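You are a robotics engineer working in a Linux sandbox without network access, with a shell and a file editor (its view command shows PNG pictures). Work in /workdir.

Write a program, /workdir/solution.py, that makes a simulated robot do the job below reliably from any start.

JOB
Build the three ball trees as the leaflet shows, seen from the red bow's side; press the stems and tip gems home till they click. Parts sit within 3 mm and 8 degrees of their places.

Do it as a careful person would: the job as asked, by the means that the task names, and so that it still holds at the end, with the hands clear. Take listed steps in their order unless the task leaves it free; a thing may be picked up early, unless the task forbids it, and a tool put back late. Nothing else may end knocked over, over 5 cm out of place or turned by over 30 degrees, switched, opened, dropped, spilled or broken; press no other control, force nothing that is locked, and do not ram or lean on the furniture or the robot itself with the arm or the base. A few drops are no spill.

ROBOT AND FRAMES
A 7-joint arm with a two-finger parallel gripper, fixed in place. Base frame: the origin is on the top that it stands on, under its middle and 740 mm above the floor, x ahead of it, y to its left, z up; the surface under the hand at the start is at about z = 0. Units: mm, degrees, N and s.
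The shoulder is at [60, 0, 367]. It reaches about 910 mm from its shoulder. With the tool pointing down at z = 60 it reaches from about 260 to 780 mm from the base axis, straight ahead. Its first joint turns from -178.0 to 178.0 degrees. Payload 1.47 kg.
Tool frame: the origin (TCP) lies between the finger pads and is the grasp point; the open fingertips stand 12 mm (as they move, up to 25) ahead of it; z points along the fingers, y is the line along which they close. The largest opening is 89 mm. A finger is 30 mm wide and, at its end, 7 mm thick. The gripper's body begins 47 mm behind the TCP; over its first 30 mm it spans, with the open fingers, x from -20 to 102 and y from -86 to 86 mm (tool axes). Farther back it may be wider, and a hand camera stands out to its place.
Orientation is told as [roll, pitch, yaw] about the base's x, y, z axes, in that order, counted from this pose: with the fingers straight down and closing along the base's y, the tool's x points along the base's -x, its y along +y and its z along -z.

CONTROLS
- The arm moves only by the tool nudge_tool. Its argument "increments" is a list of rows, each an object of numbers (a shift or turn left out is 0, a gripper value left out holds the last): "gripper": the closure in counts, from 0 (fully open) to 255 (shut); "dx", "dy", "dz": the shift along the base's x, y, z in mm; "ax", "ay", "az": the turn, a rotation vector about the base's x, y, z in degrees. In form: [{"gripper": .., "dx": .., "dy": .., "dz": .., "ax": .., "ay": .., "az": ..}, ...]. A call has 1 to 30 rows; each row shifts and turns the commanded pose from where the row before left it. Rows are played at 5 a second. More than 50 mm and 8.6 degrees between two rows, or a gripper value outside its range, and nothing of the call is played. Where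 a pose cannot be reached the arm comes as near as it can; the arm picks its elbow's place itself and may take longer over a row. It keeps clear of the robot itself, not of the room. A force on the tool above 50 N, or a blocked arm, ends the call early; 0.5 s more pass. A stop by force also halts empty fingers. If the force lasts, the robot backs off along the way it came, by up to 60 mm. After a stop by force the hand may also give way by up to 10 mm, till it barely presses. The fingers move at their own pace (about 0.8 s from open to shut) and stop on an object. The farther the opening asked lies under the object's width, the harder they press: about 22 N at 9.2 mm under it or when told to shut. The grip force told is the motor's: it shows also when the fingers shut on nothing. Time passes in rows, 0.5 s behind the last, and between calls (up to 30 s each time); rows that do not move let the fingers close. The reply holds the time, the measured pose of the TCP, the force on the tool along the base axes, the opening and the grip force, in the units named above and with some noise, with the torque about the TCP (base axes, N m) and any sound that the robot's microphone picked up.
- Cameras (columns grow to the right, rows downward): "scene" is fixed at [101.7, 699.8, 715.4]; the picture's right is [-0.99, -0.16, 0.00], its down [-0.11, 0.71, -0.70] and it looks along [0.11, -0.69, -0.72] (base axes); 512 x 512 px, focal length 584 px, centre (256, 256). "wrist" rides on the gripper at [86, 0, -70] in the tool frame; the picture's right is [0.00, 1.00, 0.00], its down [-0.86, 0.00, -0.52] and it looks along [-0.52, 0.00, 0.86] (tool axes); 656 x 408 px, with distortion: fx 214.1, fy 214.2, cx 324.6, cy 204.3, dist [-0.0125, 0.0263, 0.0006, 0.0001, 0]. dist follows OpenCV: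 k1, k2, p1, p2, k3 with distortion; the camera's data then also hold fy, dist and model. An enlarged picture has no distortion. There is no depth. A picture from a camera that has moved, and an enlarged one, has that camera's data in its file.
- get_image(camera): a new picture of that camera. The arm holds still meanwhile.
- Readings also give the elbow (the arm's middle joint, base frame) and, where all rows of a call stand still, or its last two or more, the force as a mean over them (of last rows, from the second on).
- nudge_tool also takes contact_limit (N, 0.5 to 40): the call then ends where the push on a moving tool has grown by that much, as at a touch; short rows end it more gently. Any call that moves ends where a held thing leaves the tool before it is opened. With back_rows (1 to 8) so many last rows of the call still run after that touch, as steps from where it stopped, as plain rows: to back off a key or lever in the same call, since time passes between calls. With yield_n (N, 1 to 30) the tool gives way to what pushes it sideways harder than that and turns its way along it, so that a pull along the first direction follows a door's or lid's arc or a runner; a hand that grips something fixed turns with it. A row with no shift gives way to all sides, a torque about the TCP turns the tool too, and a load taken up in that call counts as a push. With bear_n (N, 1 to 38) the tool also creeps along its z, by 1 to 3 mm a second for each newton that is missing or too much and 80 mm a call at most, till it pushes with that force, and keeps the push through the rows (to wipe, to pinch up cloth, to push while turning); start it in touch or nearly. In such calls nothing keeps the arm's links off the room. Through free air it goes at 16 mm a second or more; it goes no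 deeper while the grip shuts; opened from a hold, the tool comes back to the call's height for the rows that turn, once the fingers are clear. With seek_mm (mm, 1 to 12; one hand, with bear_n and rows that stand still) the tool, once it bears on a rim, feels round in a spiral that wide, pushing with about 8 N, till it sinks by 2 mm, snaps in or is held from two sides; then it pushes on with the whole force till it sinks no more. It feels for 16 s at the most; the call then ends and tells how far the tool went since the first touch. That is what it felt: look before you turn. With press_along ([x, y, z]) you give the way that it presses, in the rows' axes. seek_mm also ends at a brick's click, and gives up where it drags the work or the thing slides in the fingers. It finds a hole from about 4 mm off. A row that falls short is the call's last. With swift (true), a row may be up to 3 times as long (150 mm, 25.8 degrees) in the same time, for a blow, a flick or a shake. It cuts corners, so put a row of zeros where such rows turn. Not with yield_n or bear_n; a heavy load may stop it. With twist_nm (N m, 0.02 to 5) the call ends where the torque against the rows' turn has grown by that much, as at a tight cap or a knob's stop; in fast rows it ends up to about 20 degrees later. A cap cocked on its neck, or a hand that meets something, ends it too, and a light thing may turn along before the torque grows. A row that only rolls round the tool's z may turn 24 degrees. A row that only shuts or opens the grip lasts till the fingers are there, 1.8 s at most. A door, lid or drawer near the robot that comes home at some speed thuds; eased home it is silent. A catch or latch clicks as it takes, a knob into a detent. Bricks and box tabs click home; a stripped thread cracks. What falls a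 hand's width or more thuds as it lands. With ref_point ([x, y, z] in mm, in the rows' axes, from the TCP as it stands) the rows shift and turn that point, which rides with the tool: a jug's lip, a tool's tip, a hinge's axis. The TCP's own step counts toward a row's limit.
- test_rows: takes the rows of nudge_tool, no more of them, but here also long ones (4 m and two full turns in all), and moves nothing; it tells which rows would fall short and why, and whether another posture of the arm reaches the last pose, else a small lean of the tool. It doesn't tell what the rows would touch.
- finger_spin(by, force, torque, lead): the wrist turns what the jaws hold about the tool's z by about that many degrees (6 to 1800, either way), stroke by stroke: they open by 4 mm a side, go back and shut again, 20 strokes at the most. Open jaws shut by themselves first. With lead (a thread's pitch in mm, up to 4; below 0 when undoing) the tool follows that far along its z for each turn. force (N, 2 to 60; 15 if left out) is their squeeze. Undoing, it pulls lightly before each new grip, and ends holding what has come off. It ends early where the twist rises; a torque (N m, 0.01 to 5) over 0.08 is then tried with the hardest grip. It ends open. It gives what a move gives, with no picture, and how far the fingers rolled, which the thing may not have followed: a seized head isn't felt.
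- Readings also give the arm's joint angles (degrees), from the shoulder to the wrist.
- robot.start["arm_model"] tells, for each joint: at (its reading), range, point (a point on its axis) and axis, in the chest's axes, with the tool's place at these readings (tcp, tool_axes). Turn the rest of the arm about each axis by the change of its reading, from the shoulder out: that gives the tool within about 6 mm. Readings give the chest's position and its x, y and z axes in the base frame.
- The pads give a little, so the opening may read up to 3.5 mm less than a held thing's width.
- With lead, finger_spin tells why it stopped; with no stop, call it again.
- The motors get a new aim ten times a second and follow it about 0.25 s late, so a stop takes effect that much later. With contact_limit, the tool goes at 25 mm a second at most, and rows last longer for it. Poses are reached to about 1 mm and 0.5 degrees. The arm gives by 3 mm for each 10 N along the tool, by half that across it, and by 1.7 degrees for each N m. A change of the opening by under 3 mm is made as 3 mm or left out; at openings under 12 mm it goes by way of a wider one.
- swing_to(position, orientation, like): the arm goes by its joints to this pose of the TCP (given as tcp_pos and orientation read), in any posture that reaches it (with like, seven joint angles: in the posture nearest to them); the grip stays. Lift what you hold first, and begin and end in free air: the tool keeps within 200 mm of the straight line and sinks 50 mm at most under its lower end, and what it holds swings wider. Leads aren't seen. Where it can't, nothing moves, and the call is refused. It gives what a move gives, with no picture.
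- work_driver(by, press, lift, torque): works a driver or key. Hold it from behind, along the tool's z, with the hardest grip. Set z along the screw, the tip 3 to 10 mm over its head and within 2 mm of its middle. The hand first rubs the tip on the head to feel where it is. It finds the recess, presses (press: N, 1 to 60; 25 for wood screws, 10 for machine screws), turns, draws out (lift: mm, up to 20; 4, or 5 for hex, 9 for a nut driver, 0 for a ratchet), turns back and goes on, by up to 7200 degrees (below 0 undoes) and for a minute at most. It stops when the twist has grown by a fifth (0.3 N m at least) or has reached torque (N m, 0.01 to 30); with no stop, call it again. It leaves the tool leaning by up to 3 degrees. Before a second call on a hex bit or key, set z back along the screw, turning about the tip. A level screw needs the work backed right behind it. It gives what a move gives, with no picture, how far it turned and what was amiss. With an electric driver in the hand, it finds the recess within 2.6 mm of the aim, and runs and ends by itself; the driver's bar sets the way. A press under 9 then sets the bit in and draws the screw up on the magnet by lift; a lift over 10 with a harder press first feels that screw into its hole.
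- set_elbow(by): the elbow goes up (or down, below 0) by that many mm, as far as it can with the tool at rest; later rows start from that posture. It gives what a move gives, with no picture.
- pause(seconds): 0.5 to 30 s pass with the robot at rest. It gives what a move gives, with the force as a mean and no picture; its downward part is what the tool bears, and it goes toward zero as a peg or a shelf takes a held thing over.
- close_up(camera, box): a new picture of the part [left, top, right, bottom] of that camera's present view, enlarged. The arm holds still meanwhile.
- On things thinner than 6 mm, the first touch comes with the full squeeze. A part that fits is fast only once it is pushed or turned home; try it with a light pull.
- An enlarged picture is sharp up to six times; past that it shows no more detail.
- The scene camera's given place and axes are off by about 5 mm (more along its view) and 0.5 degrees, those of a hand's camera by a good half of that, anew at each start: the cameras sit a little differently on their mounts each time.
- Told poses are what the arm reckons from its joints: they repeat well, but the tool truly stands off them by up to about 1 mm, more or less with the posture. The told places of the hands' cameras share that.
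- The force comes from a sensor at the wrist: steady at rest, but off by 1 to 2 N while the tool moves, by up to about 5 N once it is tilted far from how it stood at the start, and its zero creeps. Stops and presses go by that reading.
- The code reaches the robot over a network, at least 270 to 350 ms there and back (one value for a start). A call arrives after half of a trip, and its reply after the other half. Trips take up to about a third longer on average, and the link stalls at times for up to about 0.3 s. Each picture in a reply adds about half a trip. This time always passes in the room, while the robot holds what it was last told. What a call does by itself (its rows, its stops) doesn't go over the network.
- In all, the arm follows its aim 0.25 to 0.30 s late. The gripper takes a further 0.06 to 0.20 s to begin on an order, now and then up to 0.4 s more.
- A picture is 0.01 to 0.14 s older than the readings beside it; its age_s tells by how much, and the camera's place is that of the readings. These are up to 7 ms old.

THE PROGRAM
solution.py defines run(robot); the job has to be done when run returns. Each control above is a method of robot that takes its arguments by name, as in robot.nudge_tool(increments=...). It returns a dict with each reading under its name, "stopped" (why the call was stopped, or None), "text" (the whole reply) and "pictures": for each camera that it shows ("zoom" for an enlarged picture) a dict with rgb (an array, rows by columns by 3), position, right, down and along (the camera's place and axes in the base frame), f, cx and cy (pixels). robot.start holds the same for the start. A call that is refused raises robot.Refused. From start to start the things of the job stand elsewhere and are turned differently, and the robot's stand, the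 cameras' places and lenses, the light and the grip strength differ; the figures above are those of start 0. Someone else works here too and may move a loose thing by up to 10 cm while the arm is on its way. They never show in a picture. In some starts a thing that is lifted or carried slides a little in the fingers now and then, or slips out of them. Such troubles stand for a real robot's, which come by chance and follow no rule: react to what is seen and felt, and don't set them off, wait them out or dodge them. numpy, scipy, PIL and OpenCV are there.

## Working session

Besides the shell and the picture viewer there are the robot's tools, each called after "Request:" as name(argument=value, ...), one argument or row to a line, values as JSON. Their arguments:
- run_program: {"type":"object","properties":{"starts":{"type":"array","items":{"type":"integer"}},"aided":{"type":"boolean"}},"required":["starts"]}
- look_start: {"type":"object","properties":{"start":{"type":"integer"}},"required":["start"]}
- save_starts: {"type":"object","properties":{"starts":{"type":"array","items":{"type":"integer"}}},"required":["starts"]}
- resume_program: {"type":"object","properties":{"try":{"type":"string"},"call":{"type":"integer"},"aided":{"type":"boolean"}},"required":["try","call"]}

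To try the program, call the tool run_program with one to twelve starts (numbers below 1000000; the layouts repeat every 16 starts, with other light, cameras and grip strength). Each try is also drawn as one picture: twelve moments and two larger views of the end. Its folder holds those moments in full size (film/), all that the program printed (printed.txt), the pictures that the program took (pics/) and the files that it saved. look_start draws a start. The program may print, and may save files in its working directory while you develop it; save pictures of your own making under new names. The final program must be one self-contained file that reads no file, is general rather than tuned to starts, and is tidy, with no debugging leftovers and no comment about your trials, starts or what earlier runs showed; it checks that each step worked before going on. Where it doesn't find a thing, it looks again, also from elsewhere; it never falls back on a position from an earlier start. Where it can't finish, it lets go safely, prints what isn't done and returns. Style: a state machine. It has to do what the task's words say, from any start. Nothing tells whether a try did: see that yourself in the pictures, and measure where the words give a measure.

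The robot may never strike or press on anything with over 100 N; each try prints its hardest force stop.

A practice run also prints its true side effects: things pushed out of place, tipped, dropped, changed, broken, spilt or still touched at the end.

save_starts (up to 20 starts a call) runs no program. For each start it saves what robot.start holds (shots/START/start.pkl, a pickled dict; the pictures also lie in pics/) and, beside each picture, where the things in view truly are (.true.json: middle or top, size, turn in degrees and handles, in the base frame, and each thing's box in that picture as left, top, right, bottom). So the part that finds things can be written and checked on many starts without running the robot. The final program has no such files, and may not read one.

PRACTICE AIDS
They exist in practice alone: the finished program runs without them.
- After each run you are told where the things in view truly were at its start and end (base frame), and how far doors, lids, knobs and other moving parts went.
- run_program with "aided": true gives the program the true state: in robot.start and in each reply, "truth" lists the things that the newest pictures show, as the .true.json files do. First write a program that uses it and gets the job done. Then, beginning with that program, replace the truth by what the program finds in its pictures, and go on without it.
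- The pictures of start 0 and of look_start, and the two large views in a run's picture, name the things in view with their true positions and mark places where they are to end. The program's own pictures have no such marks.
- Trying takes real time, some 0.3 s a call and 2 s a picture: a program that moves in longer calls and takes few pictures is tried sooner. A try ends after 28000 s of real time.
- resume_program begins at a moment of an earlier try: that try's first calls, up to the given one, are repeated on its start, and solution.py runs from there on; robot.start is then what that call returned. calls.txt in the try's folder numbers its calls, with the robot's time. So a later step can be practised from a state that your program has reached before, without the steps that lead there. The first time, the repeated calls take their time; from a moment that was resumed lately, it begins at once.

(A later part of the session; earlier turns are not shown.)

```bash
cd /workdir; grep -v '^    [\[l]' runs/012_start3/full.txt | cut -c1-130 | tail -n +6
```

```text
--- short stem left
  plan 2.8 [ 3.99  0.   25.64] [-0.17  0.   -0.98]
  gate [0.26 0.11 0.  ] 0.68
  gripped 12.0 [ 0.7 -0.1 -0.6]
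  hold [-0.02  0.03 -0.07] [ 0.11 -0.22 -0.02] 0.85
  target [-14.93   1.45   0.  ] [ 0.41 -0.66 -0.  ] 1
  lowered in 20.2 left -0.2 drop 0 [-3.   0.3 17.3] 1 5
  check [0.33 0.14 0.21] [-0.19 -0.4  57.3 ] 0.74
--- medium stem right
  plan 0.3 [ 0.    0.   37.99] [ 0.  0. -1.]
  gate [ 0.5  -0.24  0.01] 0.78
  gripped 12.0 [ 0.6 -0.2  0.2]
  hold [ 0.12  0.11 -0.04] [0.11 0.02 0.  ] 0.94
  target [-14.68  -3.06   0.  ] [ 0.39 -0.56 -0.  ] 1
  lowered in 19.9 left 0.1 drop 0 [-3.4 -1.7 19.1] 1 11
  check [-0.44  0.53  0.75] [ 0.35 -0.41 57.3 ] 0.72
--- tall stem middle
  plan 1.3 [ 9.38  0.   56.17] [-0.17  0.   -0.98]
  gate [ 0.13  0.29 -0.  ] 0.6
  gripped 12.0 [ 0.6  0.5 -0.2]
  hold [-0.2   0.31 -0.02] [ 0.09 -0.23 -0.02] 0.94
  target [-14.8   -2.47   0.  ] [ 0.38 -0.28 -0.  ] 1
  lowered in 21.2 left -1.2 drop -1 [-5.  -2.8 15.5] 1 6
  check [-0.01 -0.03 -0.31] [-0.14 -0.13 57.3 ] 0.76
--- trunk sleeve left
  located [279.34 460.18  21.52] 0.0 0.9 0.48
  plan 2.8 [ 0.   0.  17.8] [-0.17  0.   -0.98]
  gate [0.54 0.53 0.  ] 0.89
  gripped 23.7 [ 0.6  0.2 -0.7]
  hold [ 1.45  0.04 -1.03] [ 0.24  0.26 -0.04] 0.88
  target [ 0.  0. 12.] [ 0.58 -0.42 -0.  ] 0.75
  lowered in 67.0 left -0.0 drop 3 [-0.2 -0.2 -0.1] 0 2
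  check [-0.01  0.27  0.61] [-0.23 -0.26 57.3 ] 0.78
--- trunk sleeve middle
  located [433.3  491.11  21.12] 0.0 0.88 0.37
  plan 5.7 [-8.   0.  20.3] [-0.17  0.   -0.98]
  gate [-0.44  0.06  0.05] 0.88
  gripped 23.9 [-0.1 -0.5  0.8]
  hold [ 1.38  0.27 -0.93] [-0.08  0.69  0.02] 0.85
  target [ 0.  0. 12.] [ 0.5  -0.42 -0.  ] 0.67
  lowered in 71.6 left 0.4 drop 60 [ 0.2  0.1 -0.1] 0 2
  check [-0.43  0.63  0.06] [-0.03 -0.09 57.3 ] 0.79
--- trunk sleeve right
  located [117.47 493.06  13.59] 0.0 0.94 0.44
  plan 1.3 [ 0.   0.  14.8] [ 0.  0. -1.]
  gate [ 0.1   0.51 -0.01] 0.94
  gripped 23.9 [0.4 0.2 0.3]
  hold [1.3  0.24 0.71] [ 0.04  3.14 -0.  ] 0.8
  target [ 0.  0. 12.] [ 0.19 -0.39 -0.  ] 0.71
  lowered in 69.0 left 1.0 drop 25 [0.5 0.2 0.1] 0 2
  check [-0.69 -0.55  0.26] [ 0.03 -0.09 57.3 ] 0.77
--- silver ball middle
  located [ 396.37 -182.48   33.69] 0.0 0.79 0.55
  plan 2.5 [0.   0.   8.02] [-0.17  0.   -0.98]
  gate [ 0.4  -1.02 -0.16] 0.87
  gripped 51.3 [1.1 0.3 0.4]
  hold [0.16 0.25 0.59] [ 0.09  1.86 -0.02] 0.86
  target [ 0.  0. 12.] [ 0.84 -0.3  -0.  ] 0.64
  lowered in 72.0 left -0.0 drop 36 [0.  0.2 0.1] 0 2
  check [ 0.46  0.39 -0.05] [ 0.47 -0.11 57.3 ] 0.64
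--- silver ball right
  located [ 253.36 -175.73   33.8 ] 1.0 0.76 0.58
  plan 1.2 [0.   0.   8.02] [ 0.  0. -1.]
  gate [-0.52 -1.04 -0.09] 0.84
  gripped 51.5 [ 0.6 -0.2  0.6]
  hold [0.56 0.46 0.42] [ 0.25  0.55 -0.  ] 0.89
  target [-14.68  -3.06   0.  ] [ 0.31 -0.61 -0.  ] 0.68
  lowered in 69.9 left 0.1 drop 0 [0.3 0.4 0.1] 0 2
  check [-0.81  0.28  0.07] [ 0.22 -0.08 57.3 ] 0.74
--- spacer bead middle
  located [ 458.59 -304.64   15.44] 1.0 0.92 0.46
  plan 6.6 [-8.    0.   21.65] [ 0.  0. -1.]
  gate [-0.17 -1.24  0.03] 0.93
  gripped 23.9 [ 0.5 -0.2  0.6]
  hold [ 1.93  0.3  -0.8 ] [ 0.15  0.47 -0.  ] 0.89
  target [ 0.  0. 12.] [ 0.47 -0.49  0.  ] 0.7
  lowered in 59.2 left 0.8 drop 1 [-0.5  0.1  0.3] 0 2
  check [0.39 0.26 0.29] [-0.36  0.08 57.3 ] 0.64
--- spacer bead right
  located [ 377.78 -363.61   12.95] 31.0 0.89 0.89
  plan 1.4 [ 4.   0.  20.3] [ 0.  0. -1.]
  gate [-0.35 -1.54 -0.02] 0.95
  gripped 23.7 [ 0.8 -1.5  1.3]
  hold [ 0.04  0.15 -0.76] [ 0.15 -0.08 -0.  ] 0.61
  target [ 0.  0. 12.] [ 0.35 -0.5  -0.  ] 0.74
  lowered in 21.1 left 0.9 drop 1 [-0.2  0.3 -0.1] 0 2
  check [ 0.56 -0.29  0.5 ] [ 0.16 -0.14 57.3 ] 0.87
--- white ball left
  located [ 338.62 -285.     28.49] 0.0 0.93 0.68
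  plan 2.8 [0.   0.   9.41] [-0.17  0.   -0.98]
  gate [ 0.33 -1.35 -0.14] 0.96
  gripped 41.6 [ 1.  -0.2  0.5]
  hold [0.95 0.11 0.31] [-0.27  1.72  0.06] 0.91
  target [ 0.  0. 12.] [ 0.66 -0.55  0.  ] 0.73
  lowered in 45.4 left 0.6 drop 1 [-0.1 -0.2  0.5] 0 2
  check [ 0.27 -0.23  0.33] [ 0.64 -0.33 57.3 ] 0.73
--- white ball middle
  located [ 235.81 -313.22   28.61] 0.0 0.89 0.71
  plan 1.3 [0.   0.   9.41] [-0.17  0.   -0.98]
  gate [-1.38 -1.27 -0.15] 0.96
  gripped 41.6 [ 0.4 -1.2  1.2]
  hold [ 0.89 -0.05  0.85] [ 0.09  1.71 -0.02] 0.94
  target [ 0.  0. 12.] [ 0.85 -0.24 -0.  ] 0.69
  lowered in 46.6 left 0.4 drop 0 [0.1 0.1 1.6] 0 2
  check [-0.55 -0.41  0.01] [ 1.12  0.15 57.29] 0.81
--- pink gem left
  located [186.62 407.44  22.88] 0.0 0.74 0.18
  plan 2.2 [-5.03  0.   15.98] [-0.34  0.   -0.94]
  gate [-1.01 -0.11 -0.02] 0.8
  gripped 24.8 [-0.8 -1.8  0.7]
  hold [ 1.36  0.   -0.11] [ 0.1   0.35 -0.25] 0.84
  target [0. 0. 0.] [ 0.3  -0.57  0.  ] 0.92
  lowered in 7.1 left 1.9 drop 2 [-0.8 -0.3 14.7] 1 5
  check [ 0.29 -0.36  1.51] [ 0.05  0.02 57.3 ] 0.7
--- purple gem right
  located [381.2  528.29  21.98] 0.0 0.68 0.15
  plan 0.4 [ 0.   0.  15.8] [ 0.  0. -1.]
  gate [0.38 0.45 0.03] 0.75
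  gripped 24.8 [ 0.6 -0.4  0.6]
  hold [ 1.07  0.32 -0.19] [0.2  0.46 0.22] 0.81
  target [ 0.  0. 12.] [ 0.15 -0.55 -0.  ] 0.78
  lowered in 7.3 left 1.7 drop 2 [-2.3 -0.3 15.1] 1 6
  check [ 0.14 -0.11  1.14] [-0.18  0.12 57.3 ] 0.72
--- teal gem middle
  located [324.95 465.28  22.56] 0.0 0.78 0.19
  plan 1.2 [-0.52  0.   15.85] [-0.17  0.   -0.98]
  gate [ 0.67  0.81 -0.02] 0.82
  gripped 24.8 [ 0.8 -0.2 -0.1]
  hold [0.07 0.34 0.24] [0.07 0.53 0.1 ] 0.88
  target [ 0.  0. 12.] [ 0.75 -0.4  -0.  ] 0.8
  lowered in 8.3 left 1.7 drop 2 [-4.2 -0.8 19.5] 1 7
  check [ 0.07 -0.24  1.62] [-0.   -0.27 57.3 ] 0.79
```

View /workdir/runs/012_start3/film.png

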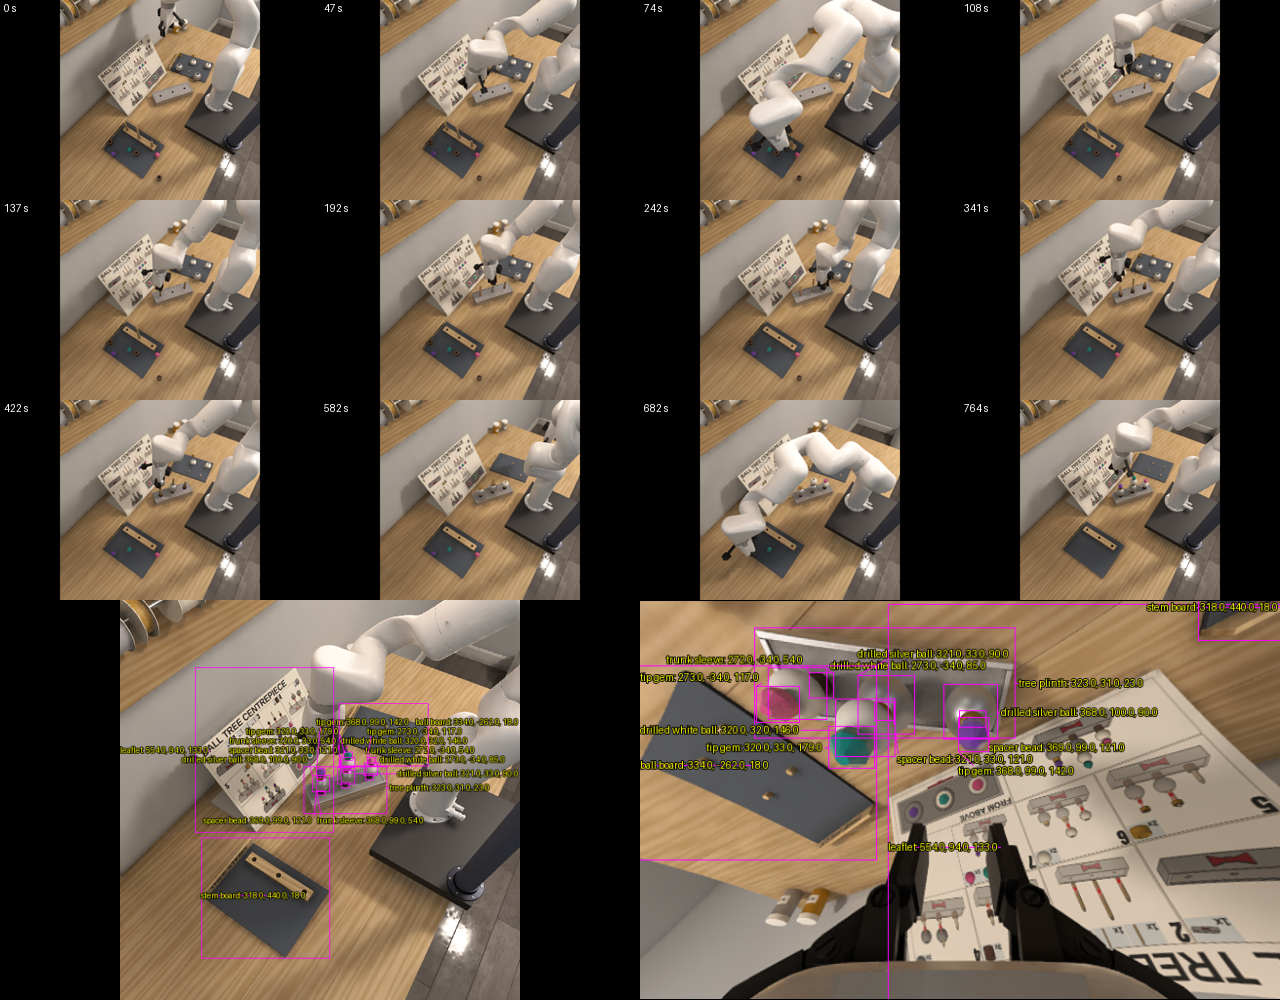

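```bash
cd /workdir
git init -q . 2>/dev/null; printf 'runs\nshots\npics\nstart0\n*.png\n*.pkl\n__pycache__\n' > .gitignore; git add -A >/dev/null; git -c user.name=me -c user.email=me@x commit -qm "first full success"
```

```text
bash: git: command not found
bash: git: command not found
```

```bash
cd /workdir && wc -l src/*.py && cat src/00_head.py src/10_geom.py src/20_robot.py src/30_arm.py
```

```text
   13 src/00_head.py
  130 src/10_geom.py
  143 src/20_robot.py
  166 src/30_arm.py
  105 src/40_view.py
  278 src/50_shapes.py
  162 src/60_survey.py
  216 src/70_parts.py
  141 src/75_scene.py
  222 src/80_plan.py
  284 src/90_job.py
 1860 total
"""Builds the three ball trees of the leaflet on their plinth."""

import collections
import copy
import itertools
import math

import cv2
import numpy as np
from scipy import ndimage
from scipy.optimize import least_squares
from scipy.spatial.transform import Rotation

# --------------------------------------------------------------------------
# Geometry
# --------------------------------------------------------------------------

UP = np.array([0.0, 0.0, 1.0])
TOOL_DOWN = np.diag([-1.0, 1.0, -1.0])


def vec(*values):
    return np.array(values, float)


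def unit(v):
    return v / np.maximum(np.linalg.norm(v, axis=-1, keepdims=True), 1e-9)


def turn(rotation_vector):
    """The rotation matrix of a rotation vector in degrees."""
    return Rotation.from_rotvec(rotation_vector, degrees=True).as_matrix()


def turn_vector(matrix):
    return Rotation.from_matrix(matrix).as_rotvec(degrees=True)


def about_z(angle):
    return turn([0, 0, angle])


def heading(v):
    return math.degrees(math.atan2(v[1], v[0]))


def angle_between(a, b):
    return np.degrees(np.arccos(np.clip((unit(a) * unit(b)).sum(axis=-1), -1, 1)))


def turn_onto(a, b):
    """The shortest rotation that takes direction a to direction b."""
    axis = np.cross(a, b)
    if np.linalg.norm(axis) < 1e-6:
        axis = np.cross(a, vec(0.6, 0.48, 0.64))
    return turn(unit(axis) * angle_between(a, b))


def tool_axes(bearing, lean=0.0):
    """Fingers down, the camera's side toward `bearing`; `lean` raises that side."""
    return about_z(bearing + 180) @ TOOL_DOWN @ turn([0, lean, 0])


class Pose:
    """A place p with axes R (as columns)."""

    def __init__(self, p, R=None):
        self.p = np.array(p, float)
        self.R = np.eye(3) if R is None else np.array(R, float)

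    def __matmul__(self, other):
        return Pose(self.at(other.p), self.R @ other.R)

    @property
    def axis(self):
        return self.R[:, 2]

    def at(self, points):
        return np.asarray(points, float) @ self.R.T + self.p

    def local(self, points):
        return (np.asarray(points, float) - self.p) @ self.R

    def inverse(self):
        return Pose(-self.p @ self.R, self.R.T)

    def shifted(self, by):
        return Pose(self.p + by, self.R)

    def raised(self, by):
        return self.shifted(UP * by)

    def toward(self, other, share):
        swing = turn(turn_vector(other.R @ self.R.T) * share)
        return Pose(self.p + (other.p - self.p) * share, swing @ self.R)

    def gap(self, other):
        """Distance and angle to another pose."""
        return (np.linalg.norm(other.p - self.p),
                np.linalg.norm(turn_vector(other.R @ self.R.T)))


class Block:
    """An obstacle: a box with half sizes `half`, grown all round by `radius`."""

    def __init__(self, pose, half=(0, 0, 0), radius=0.0):
        self.pose, self.half, self.radius = pose, np.array(half, float), radius

    def distance(self, points):
        over = np.abs(self.pose.local(points)) - self.half
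        outside = np.linalg.norm(np.maximum(over, 0), axis=-1)
        return outside + np.minimum(over.max(axis=-1), 0) - self.radius

    def hides(self, eye, points):
        start = self.pose.local(eye)
        rays = self.pose.local(points) - start + 1e-9
        if not self.half.any():
            share = np.clip(-(rays @ start) / (rays ** 2).sum(axis=-1), 0, 1)
            return np.linalg.norm(start + share[..., None] * rays, axis=-1) < self.radius
        ends = [(side * (self.half + self.radius) - start) / rays for side in (1, -1)]
        enter, leave = np.minimum(*ends).max(axis=-1), np.maximum(*ends).min(axis=-1)
        return (enter < leave) & (enter < 1) & (leave > 0)


def box_in(pose, low, high, radius=0.0):
    low, high = np.array(low, float), np.array(high, float)
    return Block(pose @ Pose((low + high) / 2), (high - low) / 2, radius)


def clearance(spheres, blocks):
    """The least gap between spheres (..., n, 4) and any of the blocks."""
    gaps = [(b.distance(spheres[..., :3]) - spheres[..., 3]).min(axis=-1) for b in blocks]
    return np.min(gaps + [np.full(spheres.shape[:-2], 1000.0)], axis=0)


def near(blocks, points, reach):
    return [b for b in blocks if b.distance(np.asarray(points)).min() < reach]


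def placed(spheres, pose):
    return np.c_[pose.at(spheres[:, :3]), spheres[:, 3]]


# --------------------------------------------------------------------------
# The robot's body
# --------------------------------------------------------------------------

WIDEST = 88.8
PALM = 47.0
TABLE = box_in(Pose([0, 0, 0]), (-3000, -3000, -100), (3000, 3000, 0))
STAND = [box_in(Pose([0, 0, 0]), (-135, -140, 62), (143, 220, 101)),
         box_in(Pose([0, 0, 0]), (-40, -10, 0), (40, 90, 62), 70),
         box_in(Pose([-93, 172, 0]), (0, 0, 100), (0, 0, 1200), 40)]
COLUMN = box_in(Pose([60, 0, 0]), (0, 0, 100), (0, 0, 367), 65)


def finger_reach(opening):
    """How far the fingertips stand ahead of the TCP at this opening."""
    return 25 - 0.88 * (55 - math.sqrt(55 ** 2 - (opening / 2 - 7) ** 2))


def finger_spheres(opening):
    tip, inner = finger_reach(opening), opening / 2
    one = [(x, inner + 3.5, tip - back, 3.5)
           for x in (-12, -4, 4, 12) for back in (3, 11, 19, 28, 37)]
    one += [(x, inner + y, tip, 0) for x in (-15, 15) for y in (0, 7)]
    one += [(x, inner + 8, tip - back, 5.5) for x in (-4, 4) for back in (15, 25, 35)]
    one += [(0, inner + 13, tip - 46, 12), (0, 42 + 0.36 * opening, -42 - 0.25 * opening, 12),
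            (0, 27 + 0.45 * opening, -32 - 0.15 * opening, 11)]
    one = np.array(one)
    return np.vstack([one, one * (1, -1, 1, 1)])


def finger_blocks(tool, opening):
    """The fingers as they stand in a camera's way."""
    tip, inner = finger_reach(opening), opening / 2
    sizes = [(30, 7, 42, 0), (22, 14, 70, 8)]
    return [Block(tool @ Pose([0, side * (inner + y / 2), tip - back - z / 2]),
                  (x / 2, y / 2, z / 2), 0.6) for x, y, z, back in sizes for side in (1, -1)]


def hand_spheres(opening):
    """The gripper and its camera, as spheres in the tool frame."""
    body = [(x, y, -58, 12) for x in (-13, 13) for y in (-41, -20, 0, 20, 41)]
    body += [(0, y, z, 34) for y in (-20, 20) for z in (-85, -120)]
    body += [(97, 0, -81, 22), (75, 0, -100, 10), (55, 0, -115, 10)]
    body += [(-48, y, z, 17) for y in (-12, 12) for z in (-92, -115, -138)]
    return np.vstack([finger_spheres(opening), body])


class Chain:
    """The arm's kinematics, for many postures at a time."""

    LIMB_RADII = np.array([62, 62, 58, 52, 52, 55, 50, 50, 45.0])

    def __init__(self, start):
        model = start['arm_model']
        self.at = np.array(model['at'])
        self.low, self.high = np.array(model['range']).T
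        self.points = np.array(model['point'] + [model['tcp']]) + start['chest position']
        self.axes = unit(np.array(model['axis']))
        self.tool = Rotation.from_matrix(np.array(model['tool_axes']).T).as_matrix()
        self.shoulder = self.points[0]

    def forward(self, q):
        """Joint points with the TCP last (n, 8, 3), joint axes, and the tool's axes."""
        R = np.broadcast_to(np.eye(3), (len(q), 3, 3))
        points, axes = [np.broadcast_to(self.points[0], (len(q), 3))], []
        for i, axis in enumerate(self.axes):
            axes.append(R @ axis)
            R = R @ turn(np.outer(q[:, i] - self.at[i], axis))
            points.append(points[-1] + R @ (self.points[i + 1] - self.points[i]))
        return np.stack(points, 1), np.stack(axes, 1), R @ self.tool

    def spheres(self, q, hand):
        """The arm's limbs and the given hand spheres in these postures."""
        points, axes, R = self.forward(q)
        shoulder, elbow, wrist, flange, tcp = (points[:, i] for i in (0, 3, 5, 6, 7))
        forearm, along = axes[:, 4], R[:, :, 2]
        limbs = np.stack([(shoulder + elbow) / 2, elbow, wrist - 260 * forearm,
                          wrist - 170 * forearm, wrist - 80 * forearm, wrist,
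                          flange - 100 * along, flange - 50 * along, flange], 1)
        centres = np.concatenate([limbs, hand[:, :3] @ R.transpose(0, 2, 1) + tcp[:, None]], 1)
        radii = np.broadcast_to(np.r_[self.LIMB_RADII, hand[:, 3]], centres.shape[:2])
        return np.concatenate([centres, radii[..., None]], 2)

    def room(self, q):
        """Degrees left to the nearest end of a joint."""
        return np.minimum(q - self.low, self.high - q).min(axis=-1)

    def awkwardness(self, q):
        """Small for an elbow-up posture far from the joints' ends."""
        room = np.minimum(q - self.low, self.high - q)
        tight = (np.maximum(0, 1 - room / 30) ** 2).sum(axis=-1)
        return (3 * tight + (q[..., 2] / 70) ** 2 + (q[..., 4] / 130) ** 2
                + (q[..., 6] / 300) ** 2)

    def solve(self, poses, q, rounds=8, relax=False):
        """Postures near q that reach the poses, and which of them got there."""
        p, R = np.array([x.p for x in poses]), np.array([x.R for x in poses])
        q = np.array(q, float)
        for k in range(rounds + 1):
            points, axes, tool = self.forward(q)
            spin = Rotation.from_matrix(R @ tool.transpose(0, 2, 1)).as_rotvec()
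            miss = np.c_[(p - points[:, 7]) / 300, spin]
            if k == rounds:
                return q, np.abs(miss).max(axis=1) < 0.003
            J = np.concatenate([np.cross(axes, points[:, 7:] - points[:, :7]) / 300, axes], 2)
            Jt = J.transpose(0, 2, 1)
            inverse = J @ np.linalg.inv(Jt @ J + 0.002 * np.eye(6))
            step = np.degrees(inverse @ miss[..., None])[..., 0]
            if relax and k < rounds - 5:
                nudged = q[:, None] + 0.1 * np.eye(7)
                slope = (self.awkwardness(nudged) - self.awkwardness(q)[:, None]) / 0.1
                wish = np.clip(-500 * slope, -10, 10)[..., None]
                step += (wish - inverse @ (Jt @ wish))[..., 0]
            step /= np.maximum(1, np.abs(step).max(axis=1, keepdims=True) / 25)
            q = np.clip(q + step, self.low + 1, self.high - 1)

    def postures(self, poses, flipped=True):
        """Postures from several first guesses: (index of the pose, posture) pairs."""
        wrists = [(0, 60), (70, 60), (-70, 60), (150, 10), (-150, 10)][:5 if flipped else 3]
        goals = [x for x in poses for _ in wrists]
        q = np.array([[heading(x.p - self.shoulder), 10, 0, 120, *wrist, 0]
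                      for x in poses for wrist in wrists], float)
        left = self.forward(q)[2].transpose(0, 2, 1) @ np.array([x.R for x in goals])
        q[:, 6] = np.degrees(np.arctan2(left[:, 1, 0] - left[:, 0, 1],
                                        left[:, 0, 0] + left[:, 1, 1]))
        q, reached = self.solve(goals, q, 28, relax=True)
        reached &= (self.room(q) > 4) & (q[:, 3] > 32)
        return np.repeat(np.arange(len(poses)), len(wrists))[reached], q[reached]

    def follow(self, q, start, end):
        """The postures along a straight move, or None where it leaves the reach."""
        distance, angle = start.gap(end)
        steps = 1 + int(max(distance / 25, angle / 8))
        path = [q]
        for k in range(1, steps + 1):
            moved, reached = self.solve([start.toward(end, k / steps)], [path[-1]], 4)
            if not reached[0] or self.room(moved[0]) < 3 or moved[0, 3] < 30 \
                    or np.abs(moved[0] - path[-1]).max() > 20:
                return None
            path.append(moved[0])


# --------------------------------------------------------------------------
# Moving
# --------------------------------------------------------------------------

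CRUISE = 200.0


class Setback(Exception):
    """A step did not go as planned; the state machine decides what follows."""


class Arm:
    """Moves the arm and keeps its latest readings."""

    def __init__(self, robot):
        self.robot = robot
        self.chain = Chain(robot.start)
        self.load = np.zeros((0, 4))
        self.clicks = 0
        self.read(robot.start)
        self.aim = self.pose

    def read(self, reply):
        axes = Rotation.from_euler('xyz', reply['orientation'], degrees=True).as_matrix()
        self.pose = Pose(reply['tcp_pos'], axes @ TOOL_DOWN)
        self.q = np.array(reply['joint angles'])
        self.opening = reply['opening']
        self.force = np.array(reply['force'])
        self.stopped = reply['stopped']
        self.clicks += any(sound in str(reply.get('heard')) for sound in ('snap', 'click'))

    def hand(self):
        return np.vstack([hand_spheres(self.opening), self.load])

    def grip(self, opening):
        counts = round(255 * (1 - min(opening, WIDEST) / WIDEST))
        self.read(self.robot.nudge_tool(increments=[{'gripper': counts}]))

    def command(self, goal, step=40.0, **options):
        """Sends the aim straight to the goal; False if the move was stopped."""
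        start = self.aim
        distance, angle = start.gap(goal)
        count = 1 + int(max(distance / step, angle / 7))
        if count > 30:
            return (self.command(start.toward(goal, 0.5), step, **options)
                    and self.command(goal, step, **options))
        change = np.r_[goal.p - start.p, turn_vector(goal.R @ start.R.T)] / count
        row = dict(zip(('dx', 'dy', 'dz', 'ax', 'ay', 'az'), change.tolist()))
        self.read(self.robot.nudge_tool(increments=[row] * count, **options))
        self.aim = goal
        if self.stopped and distance > 0.1:
            share = (self.pose.p - start.p) @ (goal.p - start.p) / distance ** 2
            self.aim = start.toward(goal, share)
        return not self.stopped

    def glide(self, goal, step=40.0):
        """Moves straight through free air."""
        for _ in range(2):
            if not self.command(goal, step):
                self.aim = self.pose
                raise Setback(f'a move was stopped: {self.stopped}')
            off, askew = goal.gap(self.pose)
            if off < 2 and askew < 1.2:
                return
            self.aim = self.pose
        if off > 5 or askew > 3:
            raise Setback('a move fell short')

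    def feel(self, goal, limit, step=5.0):
        """Moves slowly and stops at a touch of `limit` newtons; True if it stopped."""
        return not self.command(goal, step, contact_limit=limit)

    def cruise_pose(self, pose, hand):
        """The pose, raised until the hand is above everything on the table."""
        spheres = placed(hand, pose)
        return pose.raised(max(0, CRUISE + 8 - (spheres[:, 2] - spheres[:, 3]).min()))

    def pose_of(self, q):
        points, _, R = self.chain.forward(q[None])
        return Pose(points[0, 7], R[0])

    def free(self, path, hand, blocks, margin):
        """Whether postures keep clear of the blocks and of the robot's own column."""
        spheres = self.chain.spheres(path, hand)
        return (clearance(spheres, blocks + STAND).min() > margin
                and clearance(spheres[:, 5:], [COLUMN]).min() > 5)

    def can_swing(self, q_from, q_to, blocks):
        count = 2 + int(np.abs(q_to - q_from).max() / 5)
        path = np.linspace(q_from, q_to, count)
        hand = self.hand()
        spheres = self.chain.spheres(path, hand)
        if (spheres[:, 9:, 2] - spheres[:, 9:, 3]).min() < CRUISE - 12 \
                or (spheres[:, :9, 2] - spheres[:, :9, 3]).min() < CRUISE - 40:
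            return False
        tcp = self.chain.forward(path)[0][:, 7]
        straight = np.linspace(tcp[0], tcp[-1], count)
        if np.linalg.norm(tcp - straight, axis=1).max() > 170 \
                or tcp[:, 2].min() < min(tcp[0, 2], tcp[-1, 2]) - 40:
            return False
        ends = clearance(spheres[[0, -1]], blocks + STAND).min()
        return self.free(path, hand, blocks, min(20, ends - 3))

    def route(self, goal, blocks):
        """The postures to swing through to a goal posture, or None."""
        if self.can_swing(self.q, goal, blocks):
            return [goal]
        nodes = [self.q, goal]
        for q in (self.q, goal):
            pose = self.pose_of(q)
            for height in (70, 150):
                above = self.chain.follow(q, pose, pose.raised(height))
                nodes += [] if above is None else [above[-1]]
        ends = [heading(self.pose_of(q).p - self.chain.shoulder) for q in (self.q, goal)]
        for share in (0, 0.33, 0.67, 1):
            between = self.q + (goal - self.q) * share
            facing = ends[0] + (ends[1] - ends[0]) * share
            nodes += [vec(facing, -20, 0, 122, 0, 78, between[6]),
                      vec(facing, -20, 0, 112, between[4], between[5], between[6])]
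        open_ways, done = [(0.0, [0])], set()
        while open_ways:
            open_ways.sort()
            cost, way = open_ways.pop(0)
            if way[-1] in done or (len(way) > 1 and not self.can_swing(
                    nodes[way[-2]], nodes[way[-1]], blocks)):
                continue
            if way[-1] == 1:
                return [nodes[k] for k in way[1:]]
            done.add(way[-1])
            open_ways += [(cost + 40 + np.abs(q - nodes[way[-1]]).max(), way + [k])
                          for k, q in enumerate(nodes) if k not in done]
        return None

    def swing(self, q, splits=2):
        pose = self.pose_of(q)
        angles = Rotation.from_matrix(pose.R @ TOOL_DOWN).as_euler('xyz', degrees=True)
        try:
            self.read(self.robot.swing_to(position=pose.p.tolist(),
                                          orientation=angles.tolist(), like=q.tolist()))
        except self.robot.Refused:
            return splits > 0 and self.swing((self.q + q) / 2, splits - 1) \
                and self.swing(q, splits - 1)
        arrived = not self.stopped and pose.gap(self.pose)[0] < 3
        self.aim = pose if arrived else self.pose
        if self.stopped:
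            raise Setback('a swing was stopped: ' + self.stopped)
        return arrived

    def rise(self):
        """Goes straight up to the cruising height."""
        goal = self.cruise_pose(self.aim, self.hand())
        if goal.p[2] > self.aim.p[2] + 5:
            self.glide(goal)

    def travel(self, q, blocks):
        """Swings to a posture at cruising height; False if there is no way."""
        self.rise()
        way = self.route(q, blocks)
        return way is not None and all(self.swing(posture) for posture in way)

    def effort(self, q):
        """A cost for going to postures."""
        far = np.abs(q - self.q) * vec(1, 1, 1, 1, 0.7, 0.7, 0.4)
        return self.chain.awkwardness(q) + far.max(axis=-1) / 100
```

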